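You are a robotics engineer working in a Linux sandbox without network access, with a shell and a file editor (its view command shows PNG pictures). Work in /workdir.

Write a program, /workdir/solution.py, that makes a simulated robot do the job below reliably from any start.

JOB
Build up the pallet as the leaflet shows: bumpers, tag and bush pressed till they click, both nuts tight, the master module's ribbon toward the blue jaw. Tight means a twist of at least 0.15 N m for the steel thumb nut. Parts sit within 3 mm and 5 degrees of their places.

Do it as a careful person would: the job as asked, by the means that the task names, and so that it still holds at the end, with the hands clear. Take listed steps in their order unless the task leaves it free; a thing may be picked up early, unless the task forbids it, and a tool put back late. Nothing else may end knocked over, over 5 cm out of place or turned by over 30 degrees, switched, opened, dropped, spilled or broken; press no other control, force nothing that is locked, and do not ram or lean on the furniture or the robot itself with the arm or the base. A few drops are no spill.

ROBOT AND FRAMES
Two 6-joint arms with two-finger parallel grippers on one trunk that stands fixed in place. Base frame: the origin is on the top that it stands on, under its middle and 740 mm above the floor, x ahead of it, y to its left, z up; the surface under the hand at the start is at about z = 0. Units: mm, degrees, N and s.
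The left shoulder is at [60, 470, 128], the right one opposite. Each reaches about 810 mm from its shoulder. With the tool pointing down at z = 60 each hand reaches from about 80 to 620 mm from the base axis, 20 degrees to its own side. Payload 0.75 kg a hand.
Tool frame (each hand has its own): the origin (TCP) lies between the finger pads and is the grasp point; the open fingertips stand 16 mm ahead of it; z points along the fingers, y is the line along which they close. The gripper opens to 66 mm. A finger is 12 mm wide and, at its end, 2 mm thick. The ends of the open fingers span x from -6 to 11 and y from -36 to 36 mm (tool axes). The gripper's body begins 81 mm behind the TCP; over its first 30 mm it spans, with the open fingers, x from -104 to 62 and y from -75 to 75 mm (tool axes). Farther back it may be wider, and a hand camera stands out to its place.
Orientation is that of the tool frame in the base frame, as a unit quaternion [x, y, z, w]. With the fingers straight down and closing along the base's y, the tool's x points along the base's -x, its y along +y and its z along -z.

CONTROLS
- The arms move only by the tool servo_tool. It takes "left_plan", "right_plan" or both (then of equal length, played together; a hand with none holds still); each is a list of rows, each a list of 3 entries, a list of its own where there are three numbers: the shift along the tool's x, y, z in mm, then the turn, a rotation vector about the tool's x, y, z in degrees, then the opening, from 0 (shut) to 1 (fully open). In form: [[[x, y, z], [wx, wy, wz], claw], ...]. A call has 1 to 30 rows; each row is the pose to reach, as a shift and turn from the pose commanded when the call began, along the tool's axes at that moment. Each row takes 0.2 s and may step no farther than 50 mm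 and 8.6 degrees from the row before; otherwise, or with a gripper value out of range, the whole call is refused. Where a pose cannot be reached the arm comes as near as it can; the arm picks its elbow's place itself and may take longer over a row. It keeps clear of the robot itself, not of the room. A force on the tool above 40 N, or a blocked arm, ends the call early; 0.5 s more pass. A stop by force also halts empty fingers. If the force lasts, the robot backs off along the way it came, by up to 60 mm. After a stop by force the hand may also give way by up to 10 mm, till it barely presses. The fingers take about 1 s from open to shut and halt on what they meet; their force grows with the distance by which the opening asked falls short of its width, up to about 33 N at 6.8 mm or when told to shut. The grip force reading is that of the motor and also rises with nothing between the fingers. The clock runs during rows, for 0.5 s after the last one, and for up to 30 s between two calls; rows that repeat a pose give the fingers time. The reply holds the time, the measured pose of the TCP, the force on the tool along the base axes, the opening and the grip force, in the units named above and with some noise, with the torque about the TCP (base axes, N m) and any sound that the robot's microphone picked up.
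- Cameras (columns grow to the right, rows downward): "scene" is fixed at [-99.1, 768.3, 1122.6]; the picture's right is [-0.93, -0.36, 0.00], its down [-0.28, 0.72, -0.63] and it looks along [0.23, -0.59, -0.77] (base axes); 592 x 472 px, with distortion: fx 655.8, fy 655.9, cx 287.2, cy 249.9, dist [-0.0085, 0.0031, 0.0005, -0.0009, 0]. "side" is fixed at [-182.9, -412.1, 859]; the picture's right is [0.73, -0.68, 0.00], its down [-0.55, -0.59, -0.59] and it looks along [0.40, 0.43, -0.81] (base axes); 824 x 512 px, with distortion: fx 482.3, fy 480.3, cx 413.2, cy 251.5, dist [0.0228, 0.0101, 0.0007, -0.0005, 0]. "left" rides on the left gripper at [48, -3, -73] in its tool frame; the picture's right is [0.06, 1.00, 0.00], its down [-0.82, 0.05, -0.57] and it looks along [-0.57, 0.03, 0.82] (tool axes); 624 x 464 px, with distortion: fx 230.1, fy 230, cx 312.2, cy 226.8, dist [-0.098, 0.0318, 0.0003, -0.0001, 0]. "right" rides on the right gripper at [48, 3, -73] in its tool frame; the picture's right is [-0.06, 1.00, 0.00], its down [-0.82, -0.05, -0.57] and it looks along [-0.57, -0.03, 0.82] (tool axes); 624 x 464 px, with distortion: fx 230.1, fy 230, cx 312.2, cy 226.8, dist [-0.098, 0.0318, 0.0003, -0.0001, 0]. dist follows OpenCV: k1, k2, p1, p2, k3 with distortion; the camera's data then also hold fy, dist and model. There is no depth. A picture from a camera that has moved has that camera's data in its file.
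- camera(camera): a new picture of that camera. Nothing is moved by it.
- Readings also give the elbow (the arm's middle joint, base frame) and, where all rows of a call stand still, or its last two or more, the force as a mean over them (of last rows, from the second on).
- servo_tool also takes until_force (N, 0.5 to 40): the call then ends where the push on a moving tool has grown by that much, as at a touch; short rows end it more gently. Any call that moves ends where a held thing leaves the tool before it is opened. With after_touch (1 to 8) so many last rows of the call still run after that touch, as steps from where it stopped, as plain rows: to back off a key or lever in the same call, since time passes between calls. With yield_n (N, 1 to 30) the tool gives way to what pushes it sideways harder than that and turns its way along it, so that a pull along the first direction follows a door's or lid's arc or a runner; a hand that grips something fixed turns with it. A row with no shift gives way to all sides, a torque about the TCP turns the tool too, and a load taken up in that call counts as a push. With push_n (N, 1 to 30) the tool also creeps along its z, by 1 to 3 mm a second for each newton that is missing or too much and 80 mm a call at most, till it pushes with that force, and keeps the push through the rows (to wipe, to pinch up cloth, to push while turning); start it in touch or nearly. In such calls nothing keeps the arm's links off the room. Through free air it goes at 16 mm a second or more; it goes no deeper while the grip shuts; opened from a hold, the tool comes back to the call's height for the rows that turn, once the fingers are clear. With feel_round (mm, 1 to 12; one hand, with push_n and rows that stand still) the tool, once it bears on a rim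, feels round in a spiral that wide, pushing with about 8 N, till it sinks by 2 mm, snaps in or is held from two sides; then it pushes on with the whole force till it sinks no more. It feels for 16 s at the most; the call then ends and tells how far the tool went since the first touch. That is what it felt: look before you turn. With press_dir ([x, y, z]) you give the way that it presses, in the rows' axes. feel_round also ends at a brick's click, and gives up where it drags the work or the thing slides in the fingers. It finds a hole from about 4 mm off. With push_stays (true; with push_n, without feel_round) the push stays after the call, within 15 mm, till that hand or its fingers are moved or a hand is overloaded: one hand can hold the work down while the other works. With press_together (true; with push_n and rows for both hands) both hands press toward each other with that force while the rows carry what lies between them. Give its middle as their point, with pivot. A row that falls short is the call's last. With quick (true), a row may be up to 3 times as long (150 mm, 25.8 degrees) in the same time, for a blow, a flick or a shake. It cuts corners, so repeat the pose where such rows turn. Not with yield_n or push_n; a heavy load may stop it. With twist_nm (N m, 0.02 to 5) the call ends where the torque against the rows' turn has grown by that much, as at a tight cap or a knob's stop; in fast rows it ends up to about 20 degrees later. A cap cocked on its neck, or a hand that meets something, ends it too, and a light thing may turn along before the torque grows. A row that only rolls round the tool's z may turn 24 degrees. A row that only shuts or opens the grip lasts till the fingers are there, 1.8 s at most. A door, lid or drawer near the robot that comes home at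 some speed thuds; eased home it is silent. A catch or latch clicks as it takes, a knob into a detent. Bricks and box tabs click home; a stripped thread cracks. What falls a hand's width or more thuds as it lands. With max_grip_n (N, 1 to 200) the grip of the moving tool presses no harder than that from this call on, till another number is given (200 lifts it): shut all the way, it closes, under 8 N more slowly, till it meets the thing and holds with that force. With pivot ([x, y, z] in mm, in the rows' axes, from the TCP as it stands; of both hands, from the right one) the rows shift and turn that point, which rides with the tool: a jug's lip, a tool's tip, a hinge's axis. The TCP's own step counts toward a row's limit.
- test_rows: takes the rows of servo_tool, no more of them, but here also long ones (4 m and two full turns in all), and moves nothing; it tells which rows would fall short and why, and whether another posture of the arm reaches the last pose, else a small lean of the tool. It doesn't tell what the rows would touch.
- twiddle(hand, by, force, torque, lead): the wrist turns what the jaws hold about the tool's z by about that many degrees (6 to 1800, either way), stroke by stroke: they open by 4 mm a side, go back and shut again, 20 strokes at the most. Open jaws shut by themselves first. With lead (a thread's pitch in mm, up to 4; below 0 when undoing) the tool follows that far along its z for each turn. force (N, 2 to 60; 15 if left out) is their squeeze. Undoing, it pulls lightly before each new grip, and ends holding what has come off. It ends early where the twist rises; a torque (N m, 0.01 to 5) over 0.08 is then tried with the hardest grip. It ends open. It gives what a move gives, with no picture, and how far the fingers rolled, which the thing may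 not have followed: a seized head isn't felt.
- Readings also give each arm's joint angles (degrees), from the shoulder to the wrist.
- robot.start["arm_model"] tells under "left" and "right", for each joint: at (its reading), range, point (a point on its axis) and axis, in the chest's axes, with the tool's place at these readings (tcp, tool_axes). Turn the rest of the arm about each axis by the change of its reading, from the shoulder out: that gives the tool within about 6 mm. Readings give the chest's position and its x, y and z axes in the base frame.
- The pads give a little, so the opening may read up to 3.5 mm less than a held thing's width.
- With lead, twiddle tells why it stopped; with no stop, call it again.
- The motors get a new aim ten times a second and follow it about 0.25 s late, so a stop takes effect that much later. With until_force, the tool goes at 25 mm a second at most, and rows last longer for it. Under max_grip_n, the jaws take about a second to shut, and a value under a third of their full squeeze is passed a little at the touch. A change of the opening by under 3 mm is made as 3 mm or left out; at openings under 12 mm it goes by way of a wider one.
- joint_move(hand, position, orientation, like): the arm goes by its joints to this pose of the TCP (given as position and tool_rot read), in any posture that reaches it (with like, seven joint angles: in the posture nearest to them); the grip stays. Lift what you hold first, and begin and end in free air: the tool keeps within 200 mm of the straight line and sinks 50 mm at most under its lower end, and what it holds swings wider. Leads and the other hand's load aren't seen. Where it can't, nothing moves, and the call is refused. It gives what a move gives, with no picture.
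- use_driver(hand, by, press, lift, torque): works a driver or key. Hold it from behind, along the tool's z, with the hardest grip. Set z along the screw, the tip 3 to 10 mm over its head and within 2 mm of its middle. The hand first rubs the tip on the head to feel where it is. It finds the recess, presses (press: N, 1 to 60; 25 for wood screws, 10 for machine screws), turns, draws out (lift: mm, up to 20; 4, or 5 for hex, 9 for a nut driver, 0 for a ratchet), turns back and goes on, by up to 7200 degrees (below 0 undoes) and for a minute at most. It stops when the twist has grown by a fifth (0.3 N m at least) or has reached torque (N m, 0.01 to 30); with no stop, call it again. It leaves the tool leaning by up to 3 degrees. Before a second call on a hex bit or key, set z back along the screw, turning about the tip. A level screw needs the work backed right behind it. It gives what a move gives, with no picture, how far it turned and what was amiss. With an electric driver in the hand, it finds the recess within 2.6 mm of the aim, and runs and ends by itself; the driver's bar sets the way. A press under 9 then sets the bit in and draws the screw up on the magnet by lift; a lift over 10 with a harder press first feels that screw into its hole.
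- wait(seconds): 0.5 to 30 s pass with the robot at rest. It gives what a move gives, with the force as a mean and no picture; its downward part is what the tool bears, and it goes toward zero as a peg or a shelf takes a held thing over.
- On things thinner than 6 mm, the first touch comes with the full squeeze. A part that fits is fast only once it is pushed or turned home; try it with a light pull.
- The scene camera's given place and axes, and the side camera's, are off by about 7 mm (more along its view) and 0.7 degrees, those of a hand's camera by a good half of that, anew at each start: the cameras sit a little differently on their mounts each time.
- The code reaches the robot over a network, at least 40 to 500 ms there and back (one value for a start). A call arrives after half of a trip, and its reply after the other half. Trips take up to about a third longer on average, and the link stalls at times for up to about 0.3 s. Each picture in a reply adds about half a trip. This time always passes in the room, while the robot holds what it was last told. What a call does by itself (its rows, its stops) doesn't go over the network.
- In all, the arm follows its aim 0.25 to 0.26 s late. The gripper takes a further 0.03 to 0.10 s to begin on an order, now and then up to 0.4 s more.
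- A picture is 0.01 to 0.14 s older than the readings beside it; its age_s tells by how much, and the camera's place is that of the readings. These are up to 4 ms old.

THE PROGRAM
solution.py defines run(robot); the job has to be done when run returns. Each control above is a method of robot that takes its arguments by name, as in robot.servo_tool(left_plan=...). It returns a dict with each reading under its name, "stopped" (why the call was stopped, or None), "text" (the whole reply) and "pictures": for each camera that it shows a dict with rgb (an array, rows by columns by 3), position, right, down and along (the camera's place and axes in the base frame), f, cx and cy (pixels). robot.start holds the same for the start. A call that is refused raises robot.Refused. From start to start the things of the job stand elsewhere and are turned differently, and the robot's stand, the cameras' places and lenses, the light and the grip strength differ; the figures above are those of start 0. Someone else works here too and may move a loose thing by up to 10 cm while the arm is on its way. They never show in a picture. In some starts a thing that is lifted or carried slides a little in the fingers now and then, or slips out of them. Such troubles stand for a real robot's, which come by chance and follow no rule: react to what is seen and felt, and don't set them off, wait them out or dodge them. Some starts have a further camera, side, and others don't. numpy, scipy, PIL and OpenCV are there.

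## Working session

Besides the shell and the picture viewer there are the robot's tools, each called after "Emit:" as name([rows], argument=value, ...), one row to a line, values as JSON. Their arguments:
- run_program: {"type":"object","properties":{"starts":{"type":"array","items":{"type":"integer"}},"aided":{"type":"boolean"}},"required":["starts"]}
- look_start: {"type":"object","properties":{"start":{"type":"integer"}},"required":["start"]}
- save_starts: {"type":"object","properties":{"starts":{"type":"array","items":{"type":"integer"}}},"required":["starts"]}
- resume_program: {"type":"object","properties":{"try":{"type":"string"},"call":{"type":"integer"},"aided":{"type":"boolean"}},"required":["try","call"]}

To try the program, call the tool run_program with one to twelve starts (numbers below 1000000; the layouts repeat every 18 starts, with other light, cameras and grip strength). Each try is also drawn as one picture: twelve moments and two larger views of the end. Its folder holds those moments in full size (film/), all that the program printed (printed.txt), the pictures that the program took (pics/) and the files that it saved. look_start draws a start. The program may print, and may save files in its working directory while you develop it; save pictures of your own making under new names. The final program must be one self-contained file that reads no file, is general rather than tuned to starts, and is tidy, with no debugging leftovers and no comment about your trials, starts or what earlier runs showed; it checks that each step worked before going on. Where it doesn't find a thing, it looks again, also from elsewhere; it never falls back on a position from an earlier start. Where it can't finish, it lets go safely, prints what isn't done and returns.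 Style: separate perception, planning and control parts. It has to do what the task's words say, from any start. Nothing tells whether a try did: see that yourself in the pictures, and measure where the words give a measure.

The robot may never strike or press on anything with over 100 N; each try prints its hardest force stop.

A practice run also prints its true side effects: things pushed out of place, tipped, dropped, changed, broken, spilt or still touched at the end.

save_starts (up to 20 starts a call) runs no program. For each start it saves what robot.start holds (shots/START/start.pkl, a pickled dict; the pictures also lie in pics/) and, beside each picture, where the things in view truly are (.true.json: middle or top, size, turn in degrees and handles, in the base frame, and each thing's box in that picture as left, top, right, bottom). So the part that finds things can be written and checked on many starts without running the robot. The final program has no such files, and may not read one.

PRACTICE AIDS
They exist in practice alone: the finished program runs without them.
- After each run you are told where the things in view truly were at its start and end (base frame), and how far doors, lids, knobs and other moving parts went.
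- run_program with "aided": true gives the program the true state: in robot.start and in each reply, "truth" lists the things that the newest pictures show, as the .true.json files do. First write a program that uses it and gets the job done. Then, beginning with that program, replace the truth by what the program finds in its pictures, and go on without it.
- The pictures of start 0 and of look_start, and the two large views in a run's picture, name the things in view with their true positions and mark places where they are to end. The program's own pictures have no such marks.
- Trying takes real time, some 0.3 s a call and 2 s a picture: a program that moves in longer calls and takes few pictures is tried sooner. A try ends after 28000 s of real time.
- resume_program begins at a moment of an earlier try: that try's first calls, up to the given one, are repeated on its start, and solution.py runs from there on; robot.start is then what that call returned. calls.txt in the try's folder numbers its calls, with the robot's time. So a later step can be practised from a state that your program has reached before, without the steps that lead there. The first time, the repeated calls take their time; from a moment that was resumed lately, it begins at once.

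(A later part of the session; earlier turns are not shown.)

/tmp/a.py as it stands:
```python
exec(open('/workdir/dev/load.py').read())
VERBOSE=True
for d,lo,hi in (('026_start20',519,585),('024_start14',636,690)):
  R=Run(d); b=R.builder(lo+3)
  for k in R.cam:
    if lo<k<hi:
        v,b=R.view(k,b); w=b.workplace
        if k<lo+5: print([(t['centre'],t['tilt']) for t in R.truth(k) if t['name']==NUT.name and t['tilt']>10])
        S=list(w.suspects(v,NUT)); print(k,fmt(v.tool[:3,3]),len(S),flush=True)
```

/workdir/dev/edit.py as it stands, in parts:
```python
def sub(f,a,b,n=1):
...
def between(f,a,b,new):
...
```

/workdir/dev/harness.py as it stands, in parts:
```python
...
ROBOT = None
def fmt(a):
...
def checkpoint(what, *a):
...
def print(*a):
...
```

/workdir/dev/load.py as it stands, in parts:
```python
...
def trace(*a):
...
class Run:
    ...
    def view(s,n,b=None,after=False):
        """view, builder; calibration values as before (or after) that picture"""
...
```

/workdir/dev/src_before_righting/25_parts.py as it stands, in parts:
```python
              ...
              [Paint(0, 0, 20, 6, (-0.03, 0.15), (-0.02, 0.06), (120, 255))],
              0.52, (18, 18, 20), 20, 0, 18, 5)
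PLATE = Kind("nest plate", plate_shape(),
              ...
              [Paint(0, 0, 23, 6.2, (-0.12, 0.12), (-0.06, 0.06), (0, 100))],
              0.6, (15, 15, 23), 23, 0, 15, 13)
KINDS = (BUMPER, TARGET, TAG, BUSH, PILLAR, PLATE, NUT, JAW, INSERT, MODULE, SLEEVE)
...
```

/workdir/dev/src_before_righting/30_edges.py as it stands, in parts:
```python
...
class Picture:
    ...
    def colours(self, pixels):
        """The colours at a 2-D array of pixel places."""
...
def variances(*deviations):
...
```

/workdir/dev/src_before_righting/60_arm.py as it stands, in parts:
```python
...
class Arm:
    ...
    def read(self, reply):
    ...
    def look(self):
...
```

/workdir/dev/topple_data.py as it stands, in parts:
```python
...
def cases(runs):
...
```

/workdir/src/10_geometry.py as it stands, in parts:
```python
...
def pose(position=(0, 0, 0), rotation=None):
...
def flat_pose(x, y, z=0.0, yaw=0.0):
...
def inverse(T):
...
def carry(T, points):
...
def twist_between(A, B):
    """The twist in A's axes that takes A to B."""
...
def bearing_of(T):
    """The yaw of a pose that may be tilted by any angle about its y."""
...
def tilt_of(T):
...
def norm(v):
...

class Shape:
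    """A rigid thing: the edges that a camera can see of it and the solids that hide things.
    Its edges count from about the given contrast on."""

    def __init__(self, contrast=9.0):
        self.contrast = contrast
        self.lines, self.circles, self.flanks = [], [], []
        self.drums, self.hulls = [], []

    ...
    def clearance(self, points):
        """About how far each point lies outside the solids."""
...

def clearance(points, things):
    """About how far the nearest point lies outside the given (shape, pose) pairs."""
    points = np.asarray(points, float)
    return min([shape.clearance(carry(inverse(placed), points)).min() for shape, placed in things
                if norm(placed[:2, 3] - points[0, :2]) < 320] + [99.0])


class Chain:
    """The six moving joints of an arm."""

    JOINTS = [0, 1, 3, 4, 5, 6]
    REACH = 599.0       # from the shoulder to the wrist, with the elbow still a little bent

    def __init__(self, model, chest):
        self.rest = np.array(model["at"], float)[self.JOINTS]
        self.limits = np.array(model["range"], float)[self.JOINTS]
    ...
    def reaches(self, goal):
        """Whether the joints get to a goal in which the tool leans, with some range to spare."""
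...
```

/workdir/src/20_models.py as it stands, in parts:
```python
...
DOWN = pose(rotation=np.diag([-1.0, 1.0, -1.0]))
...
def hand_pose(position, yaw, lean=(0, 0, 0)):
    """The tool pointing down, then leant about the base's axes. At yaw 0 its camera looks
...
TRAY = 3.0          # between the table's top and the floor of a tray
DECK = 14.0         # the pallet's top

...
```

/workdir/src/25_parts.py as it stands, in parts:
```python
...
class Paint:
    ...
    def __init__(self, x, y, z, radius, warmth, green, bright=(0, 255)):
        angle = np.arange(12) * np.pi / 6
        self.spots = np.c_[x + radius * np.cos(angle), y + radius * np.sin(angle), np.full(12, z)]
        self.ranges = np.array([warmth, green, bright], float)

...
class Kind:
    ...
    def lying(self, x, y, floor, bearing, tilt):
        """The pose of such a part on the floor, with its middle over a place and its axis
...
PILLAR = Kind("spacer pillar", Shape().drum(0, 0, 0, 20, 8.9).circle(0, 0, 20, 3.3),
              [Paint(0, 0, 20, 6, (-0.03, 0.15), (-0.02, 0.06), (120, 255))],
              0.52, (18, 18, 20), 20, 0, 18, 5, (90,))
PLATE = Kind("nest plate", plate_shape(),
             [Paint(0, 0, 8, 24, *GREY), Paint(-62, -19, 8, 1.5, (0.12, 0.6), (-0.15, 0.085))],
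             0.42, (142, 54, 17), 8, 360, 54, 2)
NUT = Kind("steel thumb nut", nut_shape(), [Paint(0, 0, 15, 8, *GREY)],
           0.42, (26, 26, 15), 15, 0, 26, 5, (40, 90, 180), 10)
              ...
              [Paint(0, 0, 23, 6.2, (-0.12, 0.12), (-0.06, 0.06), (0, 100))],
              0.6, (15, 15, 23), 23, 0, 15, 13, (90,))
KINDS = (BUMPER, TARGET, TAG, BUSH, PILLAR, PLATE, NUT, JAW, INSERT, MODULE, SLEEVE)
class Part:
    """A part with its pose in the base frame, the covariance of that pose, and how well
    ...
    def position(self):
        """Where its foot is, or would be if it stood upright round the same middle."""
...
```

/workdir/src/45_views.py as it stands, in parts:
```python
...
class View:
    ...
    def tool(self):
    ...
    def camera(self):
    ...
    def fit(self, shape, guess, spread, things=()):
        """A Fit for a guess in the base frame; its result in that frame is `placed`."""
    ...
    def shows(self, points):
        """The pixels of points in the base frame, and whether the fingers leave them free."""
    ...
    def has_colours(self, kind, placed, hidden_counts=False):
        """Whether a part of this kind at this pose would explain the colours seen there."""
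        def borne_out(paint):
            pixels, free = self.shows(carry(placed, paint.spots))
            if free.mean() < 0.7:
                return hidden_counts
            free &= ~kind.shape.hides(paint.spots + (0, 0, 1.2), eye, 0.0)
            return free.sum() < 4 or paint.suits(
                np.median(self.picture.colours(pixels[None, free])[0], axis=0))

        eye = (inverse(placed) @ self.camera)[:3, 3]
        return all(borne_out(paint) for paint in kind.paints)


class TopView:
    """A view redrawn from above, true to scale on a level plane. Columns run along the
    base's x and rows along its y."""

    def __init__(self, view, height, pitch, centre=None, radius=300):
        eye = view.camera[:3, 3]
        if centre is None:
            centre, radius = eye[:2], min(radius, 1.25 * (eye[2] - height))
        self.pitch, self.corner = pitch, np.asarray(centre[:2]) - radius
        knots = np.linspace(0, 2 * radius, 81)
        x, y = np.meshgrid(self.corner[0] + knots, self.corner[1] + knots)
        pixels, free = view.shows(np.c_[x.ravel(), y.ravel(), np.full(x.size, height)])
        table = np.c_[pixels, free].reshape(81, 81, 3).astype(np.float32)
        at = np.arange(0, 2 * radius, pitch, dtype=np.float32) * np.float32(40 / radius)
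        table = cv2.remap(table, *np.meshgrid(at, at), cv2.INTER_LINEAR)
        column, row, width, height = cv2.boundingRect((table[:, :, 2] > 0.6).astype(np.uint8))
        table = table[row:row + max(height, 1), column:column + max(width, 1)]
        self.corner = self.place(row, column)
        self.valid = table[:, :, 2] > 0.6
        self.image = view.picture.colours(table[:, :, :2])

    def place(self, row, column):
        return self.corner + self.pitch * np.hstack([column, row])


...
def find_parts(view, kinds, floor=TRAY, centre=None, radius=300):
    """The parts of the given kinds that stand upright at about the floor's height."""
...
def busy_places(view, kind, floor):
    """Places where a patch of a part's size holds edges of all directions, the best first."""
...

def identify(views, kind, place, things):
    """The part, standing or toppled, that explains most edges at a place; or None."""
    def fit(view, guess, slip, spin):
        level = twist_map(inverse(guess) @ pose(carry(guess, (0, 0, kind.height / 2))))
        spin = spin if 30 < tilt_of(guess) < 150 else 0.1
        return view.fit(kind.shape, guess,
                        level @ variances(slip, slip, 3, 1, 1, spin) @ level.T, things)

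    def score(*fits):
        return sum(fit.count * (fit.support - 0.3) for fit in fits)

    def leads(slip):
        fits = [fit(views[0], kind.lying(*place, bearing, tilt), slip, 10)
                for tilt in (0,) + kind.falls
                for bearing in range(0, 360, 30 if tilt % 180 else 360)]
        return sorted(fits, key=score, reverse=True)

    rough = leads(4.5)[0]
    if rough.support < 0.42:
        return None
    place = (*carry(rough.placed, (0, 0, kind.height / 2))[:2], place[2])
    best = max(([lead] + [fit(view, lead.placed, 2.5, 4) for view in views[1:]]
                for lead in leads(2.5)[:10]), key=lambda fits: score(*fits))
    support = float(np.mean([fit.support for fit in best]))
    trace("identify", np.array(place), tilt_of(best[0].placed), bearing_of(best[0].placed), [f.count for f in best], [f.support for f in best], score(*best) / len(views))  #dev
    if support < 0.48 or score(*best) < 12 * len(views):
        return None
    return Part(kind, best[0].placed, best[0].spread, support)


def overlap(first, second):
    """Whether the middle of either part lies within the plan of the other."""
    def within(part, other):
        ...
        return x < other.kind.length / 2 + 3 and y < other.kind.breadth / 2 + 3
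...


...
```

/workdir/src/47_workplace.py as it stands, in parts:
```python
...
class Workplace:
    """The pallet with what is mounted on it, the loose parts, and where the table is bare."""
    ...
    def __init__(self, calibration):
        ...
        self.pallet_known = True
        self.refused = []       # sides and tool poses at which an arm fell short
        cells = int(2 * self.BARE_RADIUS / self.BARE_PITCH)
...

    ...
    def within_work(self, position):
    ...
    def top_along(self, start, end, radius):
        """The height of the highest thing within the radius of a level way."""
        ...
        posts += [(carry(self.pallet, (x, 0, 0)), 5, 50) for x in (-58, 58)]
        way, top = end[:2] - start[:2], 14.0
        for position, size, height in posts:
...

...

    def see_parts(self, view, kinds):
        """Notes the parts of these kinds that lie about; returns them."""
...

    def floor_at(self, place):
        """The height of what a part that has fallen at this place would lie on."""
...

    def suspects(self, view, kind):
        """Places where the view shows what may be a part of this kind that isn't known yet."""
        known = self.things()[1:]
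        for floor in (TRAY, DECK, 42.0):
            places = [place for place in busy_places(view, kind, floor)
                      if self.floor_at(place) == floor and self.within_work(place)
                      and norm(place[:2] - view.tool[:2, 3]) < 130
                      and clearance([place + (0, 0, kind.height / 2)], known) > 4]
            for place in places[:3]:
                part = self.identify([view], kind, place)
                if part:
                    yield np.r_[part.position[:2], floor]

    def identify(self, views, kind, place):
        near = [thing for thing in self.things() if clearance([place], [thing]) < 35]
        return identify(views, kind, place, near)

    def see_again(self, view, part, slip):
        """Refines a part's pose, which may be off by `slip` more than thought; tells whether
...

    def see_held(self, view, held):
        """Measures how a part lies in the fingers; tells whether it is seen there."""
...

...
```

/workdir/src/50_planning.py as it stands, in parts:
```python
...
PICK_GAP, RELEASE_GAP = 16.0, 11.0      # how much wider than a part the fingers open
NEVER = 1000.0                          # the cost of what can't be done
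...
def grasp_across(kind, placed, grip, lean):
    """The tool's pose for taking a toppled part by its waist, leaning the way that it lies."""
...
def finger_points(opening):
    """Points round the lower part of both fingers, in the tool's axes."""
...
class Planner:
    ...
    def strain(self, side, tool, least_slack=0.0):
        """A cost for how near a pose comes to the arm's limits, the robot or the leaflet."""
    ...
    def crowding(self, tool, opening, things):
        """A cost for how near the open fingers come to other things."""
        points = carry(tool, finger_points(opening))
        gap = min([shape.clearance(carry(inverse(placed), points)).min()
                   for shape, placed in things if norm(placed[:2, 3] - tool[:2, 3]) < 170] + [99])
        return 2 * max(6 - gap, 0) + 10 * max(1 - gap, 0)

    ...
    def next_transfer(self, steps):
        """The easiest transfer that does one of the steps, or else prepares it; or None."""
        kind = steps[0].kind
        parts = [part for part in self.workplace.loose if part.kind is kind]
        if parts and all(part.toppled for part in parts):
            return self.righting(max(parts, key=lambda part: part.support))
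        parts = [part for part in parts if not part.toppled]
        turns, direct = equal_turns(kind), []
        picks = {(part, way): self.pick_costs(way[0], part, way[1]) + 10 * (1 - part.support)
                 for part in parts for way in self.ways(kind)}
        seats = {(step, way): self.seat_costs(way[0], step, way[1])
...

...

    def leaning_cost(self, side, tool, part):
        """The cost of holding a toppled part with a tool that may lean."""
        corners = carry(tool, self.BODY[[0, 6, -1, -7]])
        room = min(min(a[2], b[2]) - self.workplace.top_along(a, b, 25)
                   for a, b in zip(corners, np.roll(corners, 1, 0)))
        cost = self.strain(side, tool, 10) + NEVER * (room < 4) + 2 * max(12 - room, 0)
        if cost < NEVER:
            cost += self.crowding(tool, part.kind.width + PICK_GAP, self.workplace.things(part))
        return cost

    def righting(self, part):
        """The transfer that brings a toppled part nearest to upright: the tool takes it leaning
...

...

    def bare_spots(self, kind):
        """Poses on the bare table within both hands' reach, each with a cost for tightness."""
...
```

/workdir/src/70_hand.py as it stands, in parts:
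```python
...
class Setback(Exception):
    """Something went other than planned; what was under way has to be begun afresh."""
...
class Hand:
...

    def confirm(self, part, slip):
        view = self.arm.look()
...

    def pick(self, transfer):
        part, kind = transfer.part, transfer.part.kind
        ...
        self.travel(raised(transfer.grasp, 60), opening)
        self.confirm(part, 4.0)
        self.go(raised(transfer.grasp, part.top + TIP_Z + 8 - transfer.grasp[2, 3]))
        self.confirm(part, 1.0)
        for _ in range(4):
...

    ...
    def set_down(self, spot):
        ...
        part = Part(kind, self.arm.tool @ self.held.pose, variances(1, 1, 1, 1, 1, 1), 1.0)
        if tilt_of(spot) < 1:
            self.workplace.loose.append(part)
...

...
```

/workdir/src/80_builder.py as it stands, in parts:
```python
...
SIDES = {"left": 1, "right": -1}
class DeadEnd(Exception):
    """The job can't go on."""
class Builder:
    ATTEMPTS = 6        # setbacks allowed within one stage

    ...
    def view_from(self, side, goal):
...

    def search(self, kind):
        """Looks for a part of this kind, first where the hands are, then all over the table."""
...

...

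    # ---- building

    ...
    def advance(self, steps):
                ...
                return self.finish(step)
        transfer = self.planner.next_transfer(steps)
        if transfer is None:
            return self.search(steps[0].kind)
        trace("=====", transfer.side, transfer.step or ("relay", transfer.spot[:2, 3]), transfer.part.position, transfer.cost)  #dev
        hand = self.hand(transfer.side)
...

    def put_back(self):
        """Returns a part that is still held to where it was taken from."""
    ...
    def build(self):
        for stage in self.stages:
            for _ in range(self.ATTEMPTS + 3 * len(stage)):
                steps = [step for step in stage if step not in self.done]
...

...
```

```bash
cd /workdir; python3 - <<'E'
exec(open('dev/edit.py').read())
sub('25_parts.py','0.52, (18, 18, 20), 20, 0, 18, 5, (90,))','0.52, (18, 18, 20), 20, 0, 18, 5)')
sub('25_parts.py','0.6, (15, 15, 23), 23, 0, 15, 13, (90,))','0.6, (15, 15, 23), 23, 0, 15, 13)')
sub('45_views.py','''    if support < 0.48 or score(*best) < 12 * len(views):
        return None
''','''    bores = [view.bore_shade(kind, fit.placed) for view, fit in zip(views, best)]
    bores = [shade for shade in bores if shade is not None]
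    trace("  bores", bores)  #dev
    if support < kind.least or score(*best) < 10 * len(views) or min(bores, default=0) > 0.7:
        return None
''')
sub('45_views.py','''class TopView:''','''    def bore_shade(self, kind, placed):
        """How bright the bore of a round part is against the face round it, or None if
        neither end of it faces the camera."""
        eye = (inverse(placed) @ self.camera)[:3, 3]
        end = kind.height if eye[2] > 0 else 0.0
        pixels, free = self.shows(carry(placed, np.vstack([ring(0, 0, end, 1), ring(0, 0, end, 5)])))
        if abs(eye[2] - end) < 0.25 * norm(eye) or not free.all():
            return None
        bore, face = self.picture.colours(pixels.reshape(2, -1, 2)).sum(2)
        return float(np.median(bore) / np.median(face))


class TopView:''')
sub('45_views.py','''for paint in kind.paints)


    def bore''','''for paint in kind.paints)

    def bore''')
sub('25_parts.py','''        angle = np.arange(12) * np.pi / 6
        self.spots = np.c_[x + radius * np.cos(angle), y + radius * np.sin(angle), np.full(12, z)]
''','''        self.spots = ring(x, y, z, radius)
''')
sub('10_geometry.py','''class Shape:''','''def ring(x, y, z, radius):
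    angle = np.arange(12) * np.pi / 6
    return np.c_[x + radius * np.cos(angle), y + radius * np.sin(angle), np.full(12, z)]


class Shape:''')
E
cat > /tmp/b.py <<'E'
exec(open('/workdir/dev/topple_data.py').read())
VERBOSE=True
for d,ks,views,t,bearing,R in cases([f'029_start{s}' for s in (22,25,28,30)]+['028_start25']):
    c=np.array(t['centre']); P=busy_places(views[0],NUT,3); p0=min(P,key=lambda p:norm(p[:2]-c[:2])); print(d,t['tilt'],bearing)
    p=identify(views,NUT,p0,[])
E
export OMP_NUM_THREADS=1 OPENBLAS_NUM_THREADS=1; timeout 500 python3 /tmp/b.py > /tmp/b.txt & timeout 500 python3 /tmp/a.py | grep -v "] 0$" | tr '\n' '~' | sed 's/~  bores/ B/g' | tr '~' '\n' | cut -c1-90; wait; cat /tmp/b.txt
```

```text
[([356.0, 1.0, 13.0], 90)]
identify [362.5 5.9 3.0] 88.48 82.89 (73) (0.54) 17.24 B 
521 [325.3 -27.2 139.1] 1
identify [237.2 372.2 3.0] 86.83 110.64 (66) (0.47) 11.41 B 
524 [177.9 302.4 148.2] 1
identify [273.9 359.3 3.0] 93.27 -157.08 (76) (0.50) 15.57 B 
526 [320.0 298.9 152.0] 1
identify [134.1 82.7 3.0] 93.27 22.31 (76) (0.51) 16.10 B 
528 [176.0 147.1 151.1] 1
identify [116.8 465.5 3.0] 93.17 -0.27 (81) (0.53) 18.36 B 
532 [179.6 453.0 147.4] 1
identify [155.2 22.8 14.0] 39.68 -66.17 (43) (0.51) 8.98 B (1.00)
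identify [167.0 -19.8 14.0] 40.01 159.51 (62) (0.62) 19.64 B (0.78)
identify [359.2 5.3 3.0] 88.38 84.41 (76) (0.61) 23.71 B 
538 [317.0 0.6 149.2] 1
identify [154.0 -187.2 3.0] 92.18 -173.86 (77) (0.50) 15.14 B 
identify [211.4 -124.9 42.0] 93.81 -90.61 (88) (0.54) 21.07 B 
541 [181.2 -150.8 149.1] 2
identify [344.8 -153.1 3.0] 89.47 -85.78 (73) (0.48) 13.08 B 
543 [322.8 -152.9 150.8] 1
identify [300.4 29.0 3.0] 90.69 -2.26 (14) (0.83) 7.35 B 
identify [152.4 -7.2 14.0] 93.60 -178.84 (109) (0.58) 30.18 B 
566 [172.3 0.9 113.5] 1
identify [359.6 5.2 3.0] 89.21 84.11 (88) (0.44) 12.58 B 
identify [292.2 -107.8 14.0] 1.88 0.00 (31) (0.64) 10.50 B 
568 [317.1 0.1 109.8] 2
identify [154.2 -188.3 3.0] 92.92 -173.25 (95) (0.53) 21.39 B 
identify [162.0 -161.5 3.0] 89.03 -83.44 (95) (0.53) 21.53 B 
571 [179.9 -149.2 109.9] 2
identify [341.0 -141.0 3.0] 92.65 -83.53 (88) (0.51) 18.41 B 
identify [248.5 -64.5 42.0] 96.55 0.70 (90) (0.48) 16.60 B 
573 [319.8 -146.7 109.6] 2
[([280.0, 54.0, 53.0], 45)]
identify [283.6 53.9 42.0] 41.30 47.83 (99) (0.58) 27.26 B (0.34)
identify [283.5 54.3 42.0] 40.96 44.02 (99) (0.54) 23.45 B (0.34)
identify [283.6 53.6 42.0] 41.26 49.04 (99) (0.57) 27.22 B (0.34)
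640 [280.7 48.0 105.2] 3
identify [258.7 44.8 42.0] 94.18 -178.59 (96) (0.49) 18.08 B 
identify [284.6 52.1 42.0] 41.12 53.16 (79) (0.55) 19.64 B (0.36)
identify [284.8 52.4 42.0] 41.17 52.96 (79) (0.55) 20.05 B (0.36)
642 [281.5 45.9 150.7] 3
identify [263.9 334.6 3.0] 89.89 110.91 (55) (0.48) 10.10 B 
identify [267.8 336.1 3.0] 90.09 111.28 (48) (0.55) 11.83 B 
identify [158.9 289.0 3.0] 92.97 173.50 (78) (0.46) 12.45 B 
645 [180.3 297.6 149.7] 3
identify [159.0 282.6 3.0] 90.14 173.28 (64) (0.58) 17.67 B 
identify [215.7 128.8 14.0] 89.91 -168.68 (62) (0.60) 18.64 B (1.09)
identify [307.3 166.3 42.0] 39.61 151.09 (44) (0.46) 7.26 B (1.02)
649 [179.7 152.5 152.7] 1
identify [344.7 41.4 14.0] 39.77 123.31 (50) (0.47) 8.57 B (1.00)
identify [283.3 54.0 42.0] 40.94 51.69 (67) (0.66) 24.14 B (0.39)
identify [270.9 165.3 42.0] 39.43 -30.39 (64) (0.50) 12.72 B (0.71)
identify [283.4 53.2 42.0] 40.93 51.73 (67) (0.65) 23.72 B (0.39)
651 [319.2 152.0 148.9] 2
identify [209.2 -34.4 3.0] 89.62 -120.36 (75) (0.52) 16.83 B 
identify [230.2 -47.0 3.0] 89.73 -121.09 (72) (0.48) 13.20 B 
identify [267.9 30.0 3.0] 92.31 -89.29 (40) (0.57) 10.68 B 
identify [303.8 62.1 42.0] 42.25 1.07 (65) (0.66) 23.52 B 
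657 [186.8 -0.1 147.5] 4
identify [283.2 53.0 42.0] 41.87 52.61 (83) (0.53) 18.86 B (0.55)
identify [283.2 53.4 42.0] 41.93 52.27 (83) (0.52) 18.24 B (0.55)
659 [322.0 1.2 150.7] 2
identify [188.6 -54.9 3.0] 90.47 -28.84 (68) (0.45) 10.09 B 
662 [179.2 -152.1 148.3] 1
identify [433.6 -65.1 3.0] 40.37 -51.94 (43) (0.45) 6.66 B (1.00)
identify [237.0 -289.3 3.0] 90.19 -9.91 (28) (0.62) 8.87 B (1.01)
identify [240.2 -339.9 3.0] 91.23 -120.34 (64) (0.53) 14.54 B 
666 [178.5 -296.5 153.8] 1
identify [271.6 -342.8 3.0] 92.71 149.34 (77) (0.51) 16.12 B 
668 [321.3 -301.0 147.8] 1
identify [263.0 334.2 3.0] 90.12 120.29 (64) (0.53) 14.40 B 
identify [159.4 290.8 3.0] 93.18 172.95 (97) (0.52) 21.50 B 
identify [269.0 337.6 3.0] 90.14 118.74 (58) (0.57) 15.51 B 
675 [178.2 297.4 108.5] 3
identify [159.5 280.6 3.0] 89.63 -10.96 (20) (0.73) 8.56 B 
identify [215.1 129.5 14.0] 40.06 -176.93 (68) (0.60) 20.55 B (0.98)
identify [353.8 251.3 3.0] 40.06 -25.23 (36) (0.48) 6.56 B 
identify [458.0 129.9 3.0] 41.06 -15.44 (66) (0.55) 16.46 B 
681 [319.3 148.7 108.7] 1
identify [119.9 459.1 3.0] 92.61 -0.02 (94) (0.50) 18.54 B 
683 [176.0 449.2 108.3] 1
identify [207.9 -39.0 3.0] 93.22 -120.69 (88) (0.46) 14.23 B 
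identify [266.9 79.6 42.0] 40.72 -0.99 (77) (0.57) 20.83 B 
687 [181.2 -2.8 111.1] 2
identify [283.2 54.0 42.0] 42.43 52.76 (103) (0.49) 19.85 B (0.67)
689 [323.2 -0.4 109.6] 1
029_start22 90 255.0
identify [199.5 178.4 3.0] 89.65 -106.07 (76 82 83) (0.58 0.61 0.62) 24.62
  bores (0.53 0.70)
029_start22 180 255.0
identify [193.1 185.3 3.0] 179.15 -0.00 (74 85 84) (0.66 0.63 0.65) 28.33
  bores (0.54 0.26 0.35)
029_start25 90 285.0
identify [305.2 325.5 3.0] 89.64 -74.83 (80 81 85) (0.71 0.65 0.61) 29.34
  bores (0.55 0.60)
029_start25 180 285.0
identify [301.6 328.0 3.0] 179.24 -0.00 (78 86 86) (0.69 0.75 0.64) 32.93
  bores (0.48 0.23 0.37)
029_start28 90 270.0
identify [265.6 363.1 3.0] 90.14 -89.80 (75 80 84) (0.78 0.60 0.61) 28.56
  bores (0.38 0.65)
029_start28 180 270.0
identify [265.4 367.0 3.0] 179.50 -0.00 (78 86 85) (0.70 0.69 0.63) 31.17
  bores (0.57 0.25 0.34)
029_start30 90 255.0
identify [245.6 307.5 3.0] 90.25 -105.46 (77 82 84) (0.57 0.57 0.57) 21.76
  bores (0.56 0.80)
029_start30 180 255.0
identify [241.5 314.3 3.0] 179.68 0.00 (77 85 85) (0.70 0.73 0.62) 31.65
  bores (0.55 0.24 0.40)
028_start25 0 150.0
identify [238.6 -251.4 3.0] 0.31 -0.00 (56 66 62) (0.76 0.75 0.63) 25.27
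  bores (0.30 0.13 0.21)
```

```bash
cd /workdir; python3 - <<'E'
exec(open('dev/edit.py').read())
between('45_views.py','''    bores = [view.bore_shade''','''def overlap(''','''    bores = [view.bore_shade(kind, fit.placed) for view, fit in zip(views, best)]
    bore = min([shade for shade in bores if shade is not None], default=len(views) > 1)
    trace("  bores", bore)  #dev
    if support < kind.least or score(*best) < 10 * len(views) or bore > 0.68:
        return None
    return Part(kind, best[0].placed, best[0].spread, support)


''')
between('47_workplace.py','    def suspects(','    def identify(','''    def suspects(self, view, kind):
        """Places where the view shows what may be a part of this kind that isn't known yet."""
        def unexplained(place):
            return (self.within_work(place) and self.floor_at(place) == place[2]
                    and clearance([place + (0, 0, kind.height / 2)], self.things()[1:]) > 4)

        yield from filter(unexplained, [np.r_[part.position[:2], TRAY]
                                        for part in find_parts(view, [kind])])
        for floor in (TRAY, DECK, DECK + PILLAR.height + PLATE.face):
            places = [place for place in busy_places(view, kind, floor)
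                      if unexplained(place) and norm(place[:2] - view.tool[:2, 3]) < 130]
            for place in places[:3]:
                part = self.identify([view], kind, place)
                if part:
                    yield np.r_[part.position[:2], floor]

''')
between('47_workplace.py','    def see_again(','    def see_held(','''    def see_again(self, view, part, just_seen=False):
        """Refines a part's pose; tells whether the part is still there."""
        kind, slip = part.kind, 1.0 if just_seen else 4.0
        spread = part.spread + variances(slip, slip, slip / 2, slip / 6, slip / 6,
                                         slip / 2 if kind.period else 0.1)
        fit = view.fit(kind.shape, part.pose, spread, self.things(part))
        trace("again", kind.name, fit.support, fit.count, twist_between(part.pose, fit.placed))  #dev
        if fit.support < 0.72 and not part.toppled:
            rivals = find_parts(view, [kind], part.position[2], part.position, kind.radius + 25)
            if any(rival.support > fit.support + 0.1 and overlap(rival, part)
                   and norm(rival.position[:2] - fit.placed[:2, 3]) > 2 for rival in rivals):
                return False
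        if fit.support > 0.9 * kind.least and (part.toppled
                                               or view.has_colours(kind, fit.placed, True)):
            part.pose, part.spread, part.support = fit.placed, fit.spread, fit.support
            return True
        return just_seen and fit.support > 0.55 * kind.least

''')
sub('47_workplace.py','''    def see_parts(self''','''    def parts_of(self, kind):
        return [part for part in self.loose if part.kind is kind]

    def see_parts(self''')
sub('47_workplace.py','# sides and tool poses at which an arm fell short','# sides and tool poses that have proved bad')

between('50_planning.py','    BODY = ','    LEANS','''    BODY = np.array([(x, y, -81) for x in np.linspace(-104, 75, 16)
                     for y in np.linspace(-75, 75, 13)]
                    + [(66, y, -60) for y in np.linspace(-24, 24, 5)])      # and the camera
''')
between('50_planning.py','''        points = carry(tool, finger_points(opening))''','''        return 2 * max(6 - gap''','''        gap = clearance(carry(tool, finger_points(opening)), things, 170)
''')
between('10_geometry.py','def clearance(points, things)','class Chain','''def clearance(points, things, within=320):
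    """About how far the nearest point lies outside the (shape, pose) pairs round about."""
    points = np.asarray(points, float)
    middle = points.mean(0)
    return min([shape.clearance(carry(inverse(placed), points)).min() for shape, placed in things
                if norm((placed[:3, 3] - middle)[:2]) < within] + [99.0])


''')
sub('50_planning.py','''[part for part in self.workplace.loose if part.kind is kind]''','self.workplace.parts_of(kind)')
between('50_planning.py','    def leaning_cost(','    def righting(','''    def leaning_cost(self, side, tool, part):
        """The cost of holding a toppled part with a tool that may lean."""
        cost = self.strain(side, tool, 10)
        if cost < NEVER:
            body, things = carry(tool, self.BODY), self.workplace.things(part)
            room = min(clearance(body, things), body[:, 2].min() - TRAY_RIM)
            cost += NEVER * (room < 3) + 2 * max(12 - room, 0)
            cost += self.crowding(tool, part.kind.width + PICK_GAP, things)
        return cost

''')
sub('20_models.py','''DECK = 14.0 ''','''TRAY_RIM = 14.0
DECK = 14.0 ''')
sub('47_workplace.py','end[:2] - start[:2], 14.0','end[:2] - start[:2], TRAY_RIM')
sub('50_planning.py','''    def bare_spots(self''','''    def outlooks(self, place):
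        """A hand, and poses from which its camera sees a place aslant from three sides."""
        height = self.workplace.top_along(place, place, 80) + 58
        options = []
        for side, first in itertools.product(self.chains, range(0, 60, 20)):
            pairs = [[flat_pose(*place[:2], height, yaw + flip) @ pose((-20, 0, 0)) @ DOWN
                      for flip in (0, 180)] for yaw in (first - 60, first, first + 60)]
            tools = [min(pair, key=lambda tool: self.strain(side, tool)) for pair in pairs]
            options.append((sum(self.strain(side, tool) for tool in tools), side, tools))
        _, side, tools = min(options, key=lambda option: option[0])
        return side, [tool for tool in tools if self.strain(side, tool) < 60]

    def bare_spots(self''')

between('70_hand.py','    def confirm(','    def pick(','''    def confirm(self, transfer, just_seen=False):
        part = transfer.part
        if not self.workplace.see_again(self.arm.look(), part, just_seen):
            self.workplace.loose.remove(part)
            self.workplace.refused.append((self.arm.side, transfer.grasp))
            raise Setback("the {} isn't where it was seen".format(part.kind.name))

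''')
sub('70_hand.py','self.confirm(part, 4.0)','self.confirm(transfer)')
sub('70_hand.py','self.confirm(part, 1.0)','self.confirm(transfer, just_seen=True)')
sub('70_hand.py','if tilt_of(spot) < 1:','if tilt_of(spot) < 5:')

between('80_builder.py','    def search(self','    # ---- building','''    def search_views(self):
        """Views from where the hands are, then from all over the table."""
        for side in list(self.out):
            x, y, _ = self.hands[side].arm.tool[:3, 3]
            for yaw in (0, 70 * SIDES[side]):
                yield self.view_from(side, hand_pose((x, y, 140), yaw))
        for height, yaw in ((150, 0), (110, 25)):
            for y in (300, 150, 450, 0, -150, -300, -450):
                for x in (180, 320):
                    yield self.view_from("left" if y >= 0 else "right",
                                         hand_pose((x, y, height), yaw))

    def search(self, kind):
        """Looks for one more part of this kind. If it may have toppled, it is examined."""
        workplace, examined = self.workplace, []
        known = len(workplace.parts_of(kind))
        for view in self.search_views():
            if not kind.falls:
                workplace.see_parts(view, [kind])
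            for place in workplace.suspects(view, kind) if kind.falls else ():
                if all(norm(place - old) > 12 for old in examined):
                    examined.append(place)
                    if self.examine(kind, place):
                        break
            if len(workplace.parts_of(kind)) > known:
                return
        raise DeadEnd("a {} is missing".format(kind.name))

    def examine(self, kind, place):
        """Looks at a place from three sides; tells whether a part of this kind lies there."""
        side, tools = self.planner.outlooks(place)
        views = [self.view_from(side, tool) for tool in tools]
        part = self.workplace.identify(views, kind, place) if len(views) > 1 else None
        if part:
            self.workplace.loose.append(part)
        return bool(part)

''')
between('80_builder.py','''        transfer = self.planner.next_transfer(steps)''','''        trace("=====", transfer.side''','''        kind = steps[0].kind
        if len(self.workplace.parts_of(kind)) < len(steps):
            return self.search(kind)
        transfer = self.planner.next_transfer(steps)
        if transfer is None:
            self.workplace.loose.remove(self.workplace.parts_of(kind)[0])
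            raise Setback("no hand gets at the {}".format(kind.name))
''')
sub('80_builder.py','ATTEMPTS = 6        # setbacks allowed within one stage','SPARE_MOVES = 14    # within one stage, for searching and for trying again')
sub('80_builder.py','self.ATTEMPTS','self.SPARE_MOVES')
E
cat > dev/exp_topple.py <<'E'

def experiment(b):
    """topple a nut by known poses, then let the program's own code find and right it"""
    w=b.workplace; kind=NUT; real_confirm=Hand.confirm; real_held=Workplace.see_held
    def truth_near(p):
        return min([t for t in ROBOT.truth if t['name']==kind.name],key=lambda t:norm(np.array(t['centre'][:2])-p[:2]))
    def cost(nut,side,bearing):
        c=0; chain=b.hands[side].arm.chain
        for lean,tilt in ((-35,0),(45,80),(-35,90)):
            part=Part(kind,kind.lying(*nut.position,bearing,tilt),None,1); tool=grasp_across(kind,part.pose,180,lean)
            c+=b.planner.strain(side,tool)+0.5*max(0,12-clearance(carry(tool,Planner.BODY),w.things(nut)))
            if c>=NEVER or not chain.reaches(tool): return NEVER
        return c
    class T(Transfer):
        grasp=property(lambda s: grasp_across(s.part.kind,s.source,s.grip,s.lean))
    costs={(nut,side,a):cost(nut,side,a) for nut in w.parts_of(NUT) for side in SIDES for a in range(0,360,15)}; nut,side,bearing=min(costs,key=costs.get)
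    hand=b.hand(side); x,y,_=nut.position
    v=b.view_from(side,hand_pose((x,y,80),0))
    if not w.see_again(v,nut): print('moved'); return
    x,y,z=nut.position; gauge=np.array(truth_near(nut.position)['centre'])-nut.position-(0,0,kind.height/2); gauge[2]=0
    part=nut; part.pose=kind.lying(x,y,z,bearing,0)
    Hand.confirm=lambda self,*a,**k: None; Workplace.see_held=lambda self,view,held: True
    for tilt,rest in ((80,90),(170,180))[:PASSES]:
        t=T(0,side,part,180,0,lean=-35); hand.pick(t); hand.held.meant=inverse(t.grasp)@t.source; hand.held.pose=inverse(hand.arm.tool)@t.source
        hand.set_down(kind.lying(x,y,z,bearing,tilt))
        b.view_from(side,hand_pose((x,y,100),0)); t=truth_near(np.array([x,y])); print('toppled',t['centre'],t['tilt'])
        part=Part(kind,kind.lying(*(np.array(t['centre'])-gauge)[:2],z,bearing,rest),variances(1,1,1,1,1,1),1); w.loose.append(part)
    w.loose.remove(part); Hand.confirm=real_confirm; Workplace.see_held=real_held
    for k in range(12):
        checkpoint('state',b)
        try:
            b.put_back()
            if len(w.parts_of(NUT))<2:
                b.search(NUT); p=w.loose[-1]; t=truth_near(p.position); print('found',fmt(p.position),round(tilt_of(p.pose)),round(bearing_of(p.pose)),fmt(p.support),'truth',t['centre'],t['tilt'])
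                continue
            bad=[p for p in w.parts_of(NUT) if p.toppled]
            if not bad: break
            t=b.planner.righting(bad[0])
            if t is None: print('no righting'); break
            print('righting',t.side,t.grip,t.lean,fmt(t.cost),fmt(tilt_of(t.spot)),fmt(t.spot[:2,3]),round(bearing_of(t.spot)))
            hand=b.hand(t.side); hand.pick(t); hand.set_down(t.spot)
        except Setback as e: print('SETBACK',e)
    b.done={s for st in b.stages for s in st}
PASSES=2
Builder.build=experiment
E
dev/build.sh dev/harness.py dev/exp_topple.py
```

```text
(no output)
```

Emit:
run_program(starts=[22,25,30,31], aided=true)

```text
start 22: the program ran to its end; ended at 269 s after 149 calls; force stops 0; side effects: none; picture: runs/030_start22/film.png
truly, at the start (base frame, mm): switch target middle [256.0, -320.0, 10.0], turned 8.0 degrees; spacer pillar middle [211.0, 241.0, 14.0], turned -102.0 degrees; spacer pillar middle [280.0, -483.0, 14.0], turned -82.0 degrees; nest plate middle [258.0, 159.0, 13.0], turned -102.0 degrees; nest insert middle [324.0, -325.0, 11.0], turned -82.0 degrees; jaw block middle [334.0, -394.0, 15.0], turned -82.0 degrees; master module middle [344.0, -460.0, 18.0], turned 98.0 degrees; lens sleeve middle [184.0, 114.0, 16.0], turned -102.0 degrees; corner bumper middle [148.0, 255.0, 11.0], turned -102.0 degrees; corner bumper middle [216.0, -492.0, 11.0], turned -82.0 degrees; corner bumper middle [135.0, 198.0, 11.0], turned -102.0 degrees; corner bumper middle [207.0, -435.0, 11.0], turned -82.0 degrees; steel thumb nut middle [198.0, 183.0, 12.0], turned -102.0 degrees; steel thumb nut middle [271.0, -423.0, 12.0], turned -82.0 degrees; data tag middle [122.0, 138.0, 11.0],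 turned -102.0 degrees; sleeve bush middle [198.0, -374.0, 11.0], turned -82.0 degrees
truly, at the end (base frame, mm): switch target middle [256.0, -320.0, 10.0], turned 8.0 degrees; spacer pillar middle [211.0, 241.0, 14.0], turned -102.0 degrees; spacer pillar middle [280.0, -483.0, 14.0], turned -82.0 degrees; nest plate middle [258.0, 159.0, 13.0], turned -102.0 degrees; nest insert middle [324.0, -325.0, 11.0], turned -82.0 degrees; jaw block middle [334.0, -394.0, 15.0], turned -82.0 degrees; master module middle [344.0, -460.0, 18.0], turned 98.0 degrees; lens sleeve middle [184.0, 114.0, 16.0], turned -102.0 degrees; corner bumper middle [148.0, 255.0, 11.0], turned -102.0 degrees; corner bumper middle [215.0, -492.0, 11.0], turned -82.0 degrees; corner bumper middle [135.0, 198.0, 11.0], turned -102.0 degrees; corner bumper middle [207.0, -435.0, 11.0], turned -82.0 degrees; steel thumb nut middle [198.0, 183.0, 12.0], turned -102.0 degrees; steel thumb nut middle [270.0, -427.0, 12.0], turned 103.0 degrees; data tag middle [122.0, 138.0, 11.0], turned -102.0 degrees; sleeve bush middle [198.0, -374.0, 11.0], turned -82.0 degrees
toppled [274.0, -425.0, 17.0] 90
toppled [273.0, -426.0, 12.0] 180
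found [274.3 -424.3 7.7] 180 0 0.75 truth [273.0, -426.0, 12.0] 180
righting right 0 32 107.95 105.00 [274.2 -431.2] 90
found [273.8 -420.3 10.8] 90 91 0.51 truth [271.0, -421.0, 17.0] 90
righting right 180 43 22.50 15.00 [273.2 -422.3] -60
found [272.2 -427.3 3.9] 2 0 0.68 truth [270.0, -427.0, 12.0] 0
The pallet is built up.

start 25: the program ran to its end; ended at 107 s after 41 calls; force stops 0; side effects: none; picture: runs/030_start25/film.png
truly, at the start (base frame, mm): switch target middle [243.0, -143.0, 10.0], turned -3.0 degrees; spacer pillar middle [311.0, 384.0, 14.0], turned -90.0 degrees; spacer pillar middle [235.0, -308.0, 14.0], turned -93.0 degrees; nest plate middle [374.0, 314.0, 13.0], turned -90.0 degrees; nest insert middle [309.0, -161.0, 11.0], turned -93.0 degrees; jaw block middle [306.0, -231.0, 15.0], turned -93.0 degrees; master module middle [303.0, -298.0, 18.0], turned 87.0 degrees; lens sleeve middle [311.0, 254.0, 16.0], turned -90.0 degrees; corner bumper middle [246.0, 384.0, 11.0], turned -90.0 degrees; corner bumper middle [170.0, -304.0, 11.0], turned -93.0 degrees; corner bumper middle [246.0, 326.0, 11.0], turned -90.0 degrees; corner bumper middle [173.0, -246.0, 11.0], turned -93.0 degrees; steel thumb nut middle [311.0, 324.0, 12.0], turned -90.0 degrees; steel thumb nut middle [238.0, -248.0, 12.0], turned -93.0 degrees; data tag middle [246.0, 264.0, 11.0], turned -90.0 degrees; sleeve bush middle [176.0, -184.0, 11.0], turned -93.0 degrees
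truly, at the end (base frame, mm): switch target middle [243.0, -143.0, 10.0], turned -3.0 degrees; spacer pillar middle [311.0, 384.0, 14.0], turned -90.0 degrees; spacer pillar middle [235.0, -308.0, 14.0], turned -93.0 degrees; nest plate middle [374.0, 314.0, 13.0], turned -90.0 degrees; nest insert middle [309.0, -161.0, 11.0], turned -93.0 degrees; jaw block middle [306.0, -231.0, 15.0], turned -93.0 degrees; master module middle [303.0, -298.0, 18.0], turned 87.0 degrees; lens sleeve middle [311.0, 254.0, 16.0], turned -90.0 degrees; corner bumper middle [246.0, 384.0, 11.0], turned -90.0 degrees; corner bumper middle [170.0, -304.0, 11.0], turned -93.0 degrees; corner bumper middle [246.0, 326.0, 11.0], turned -90.0 degrees; corner bumper middle [173.0, -246.0, 11.0], turned -93.0 degrees; steel thumb nut middle [284.0, 285.0, 12.0], turned -83.0 degrees; steel thumb nut middle [238.0, -248.0, 12.0], turned -93.0 degrees; data tag middle [246.0, 264.0, 11.0], turned -90.0 degrees; sleeve bush middle [176.0, -184.0, 11.0], turned -93.0 degrees
moved
Not done: corner bumper at (-66, -66), corner bumper at (-66, 66), corner bumper at (66, -66), corner bumper at (66, 66), switch target at (26, -58), data tag at (-26, -58), sleeve bush at (0, 58), spacer pillar at (-58, 0), spacer pillar at (58, 0), nest plate at (0, 0), steel thumb nut at (-58, 0), steel thumb nut at (58, 0), nest insert at (-11.75, 0), jaw block at (19.25, 0), master module at (-11.75, 0), lens sleeve at (0, 58)

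start 30: the program ran to its end; ended at 188 s after 91 calls; force stops 0; side effects: none; picture: runs/030_start30/film.png
truly, at the start (base frame, mm): switch target middle [312.0, -215.0, 10.0], turned -28.0 degrees; spacer pillar middle [243.0, 369.0, 14.0], turned -85.0 degrees; spacer pillar middle [235.0, -361.0, 14.0], turned -118.0 degrees; nest plate middle [312.0, 305.0, 13.0], turned -85.0 degrees; nest insert middle [364.0, -259.0, 11.0], turned -118.0 degrees; jaw block middle [332.0, -321.0, 15.0], turned -118.0 degrees; master module middle [301.0, -381.0, 18.0], turned 62.0 degrees; lens sleeve middle [254.0, 240.0, 16.0], turned -85.0 degrees; corner bumper middle [179.0, 364.0, 11.0], turned -85.0 degrees; corner bumper middle [178.0, -331.0, 11.0], turned -118.0 degrees; corner bumper middle [183.0, 306.0, 11.0], turned -85.0 degrees; corner bumper middle [205.0, -280.0, 11.0], turned -118.0 degrees; steel thumb nut middle [248.0, 309.0, 12.0], turned -85.0 degrees; steel thumb nut middle [263.0, -308.0, 12.0], turned -118.0 degrees; data tag middle [189.0, 244.0, 11.0], turned -85.0 degrees; sleeve bush middle [233.0, -225.0, 11.0], turned -118.0 degrees
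truly, at the end (base frame, mm): switch target middle [312.0, -215.0, 10.0], turned -28.0 degrees; spacer pillar middle [243.0, 369.0, 14.0], turned -85.0 degrees; spacer pillar middle [235.0, -361.0, 14.0], turned -118.0 degrees; nest plate middle [312.0, 305.0, 13.0], turned -85.0 degrees; nest insert middle [364.0, -259.0, 11.0], turned -118.0 degrees; jaw block middle [332.0, -321.0, 15.0], turned -118.0 degrees; master module middle [301.0, -381.0, 18.0], turned 62.0 degrees; lens sleeve middle [254.0, 240.0, 16.0], turned -85.0 degrees; corner bumper middle [179.0, 364.0, 11.0], turned -85.0 degrees; corner bumper middle [178.0, -331.0, 11.0], turned -118.0 degrees; corner bumper middle [183.0, 306.0, 11.0], turned -85.0 degrees; corner bumper middle [205.0, -280.0, 11.0], turned -118.0 degrees; steel thumb nut middle [246.0, 312.0, 12.0], turned 60.0 degrees; steel thumb nut middle [263.0, -308.0, 12.0], turned -118.0 degrees; data tag middle [189.0, 244.0, 11.0], turned -85.0 degrees; sleeve bush middle [233.0, -225.0, 11.0], turned -118.0 degrees
toppled [248.0, 312.0, 17.0] 90
toppled [246.0, 312.0, 12.0] 180
found [240.5 315.1 7.1] 179 0 0.65 truth [246.0, 312.0, 12.0] 180
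no righting
The pallet is built up.

start 31: the program ran to its end; ended at 517 s after 230 calls; force stops 0; side effects: none; picture: runs/030_start31/film.png
truly, at the start (base frame, mm): switch target middle [154.0, -146.0, 10.0], turned 0.0 degrees; spacer pillar middle [240.0, 345.0, 14.0], turned -77.0 degrees; spacer pillar middle [154.0, -311.0, 14.0], turned -90.0 degrees; nest plate middle [317.0, 291.0, 13.0], turned -77.0 degrees; nest insert middle [221.0, -160.0, 11.0], turned -90.0 degrees; jaw block middle [221.0, -230.0, 15.0], turned -90.0 degrees; master module middle [221.0, -297.0, 18.0], turned 90.0 degrees; lens sleeve middle [269.0, 219.0, 16.0], turned -77.0 degrees; corner bumper middle [177.0, 331.0, 11.0], turned -77.0 degrees; corner bumper middle [89.0, -311.0, 11.0], turned -90.0 degrees; corner bumper middle [189.0, 275.0, 11.0], turned -77.0 degrees; corner bumper middle [89.0, -253.0, 11.0], turned -90.0 degrees; steel thumb nut middle [253.0, 287.0, 12.0], turned -77.0 degrees; steel thumb nut middle [154.0, -251.0, 12.0], turned -90.0 degrees; data tag middle [203.0, 214.0, 11.0], turned -77.0 degrees; sleeve bush middle [89.0, -191.0, 11.0], turned -90.0 degrees
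truly, at the end (base frame, mm): switch target middle [154.0, -146.0, 10.0], turned 0.0 degrees; spacer pillar middle [240.0, 345.0, 14.0], turned -77.0 degrees; spacer pillar middle [154.0, -311.0, 14.0], turned -90.0 degrees; nest plate middle [317.0, 291.0, 13.0], turned -77.0 degrees; nest insert middle [221.0, -160.0, 11.0], turned -90.0 degrees; jaw block middle [221.0, -230.0, 15.0], turned -90.0 degrees; master module middle [221.0, -298.0, 18.0], turned 90.0 degrees; lens sleeve middle [269.0, 219.0, 16.0], turned -77.0 degrees; corner bumper middle [177.0, 331.0, 11.0], turned -77.0 degrees; corner bumper middle [89.0, -311.0, 11.0], turned -90.0 degrees; corner bumper middle [189.0, 275.0, 11.0], turned -77.0 degrees; corner bumper middle [89.0, -253.0, 11.0], turned -90.0 degrees; steel thumb nut middle [253.0, 287.0, 12.0], turned -77.0 degrees; steel thumb nut middle [151.0, -248.0, 12.0], turned 165.0 degrees; data tag middle [203.0, 214.0, 11.0], turned -77.0 degrees; sleeve bush middle [89.0, -191.0, 11.0], turned -90.0 degrees
toppled [150.0, -246.0, 17.0] 90
toppled [152.0, -245.0, 12.0] 180
found [148.5 -248.3 8.2] 179 0 0.68 truth [152.0, -245.0, 12.0] 180
righting right 180 43 109.56 105.00 [142.1 -251.7] 0
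SETBACK the fingers didn't close on the steel thumb nut
found [159.1 -248.4 8.6] 179 0 0.69 truth [163.0, -246.0, 12.0] 180
righting right 0 32 107.68 105.00 [142.1 -251.7] 0
found [147.6 -250.4 7.8] 90 0 0.54 truth [153.0, -250.0, 17.0] 90
righting right 180 43 25.88 15.00 [147.4 -251.7] 0
found [146.2 -247.9 0.5] 1 0 0.72 truth [151.0, -248.0, 12.0] 0
The pallet is built up.
```

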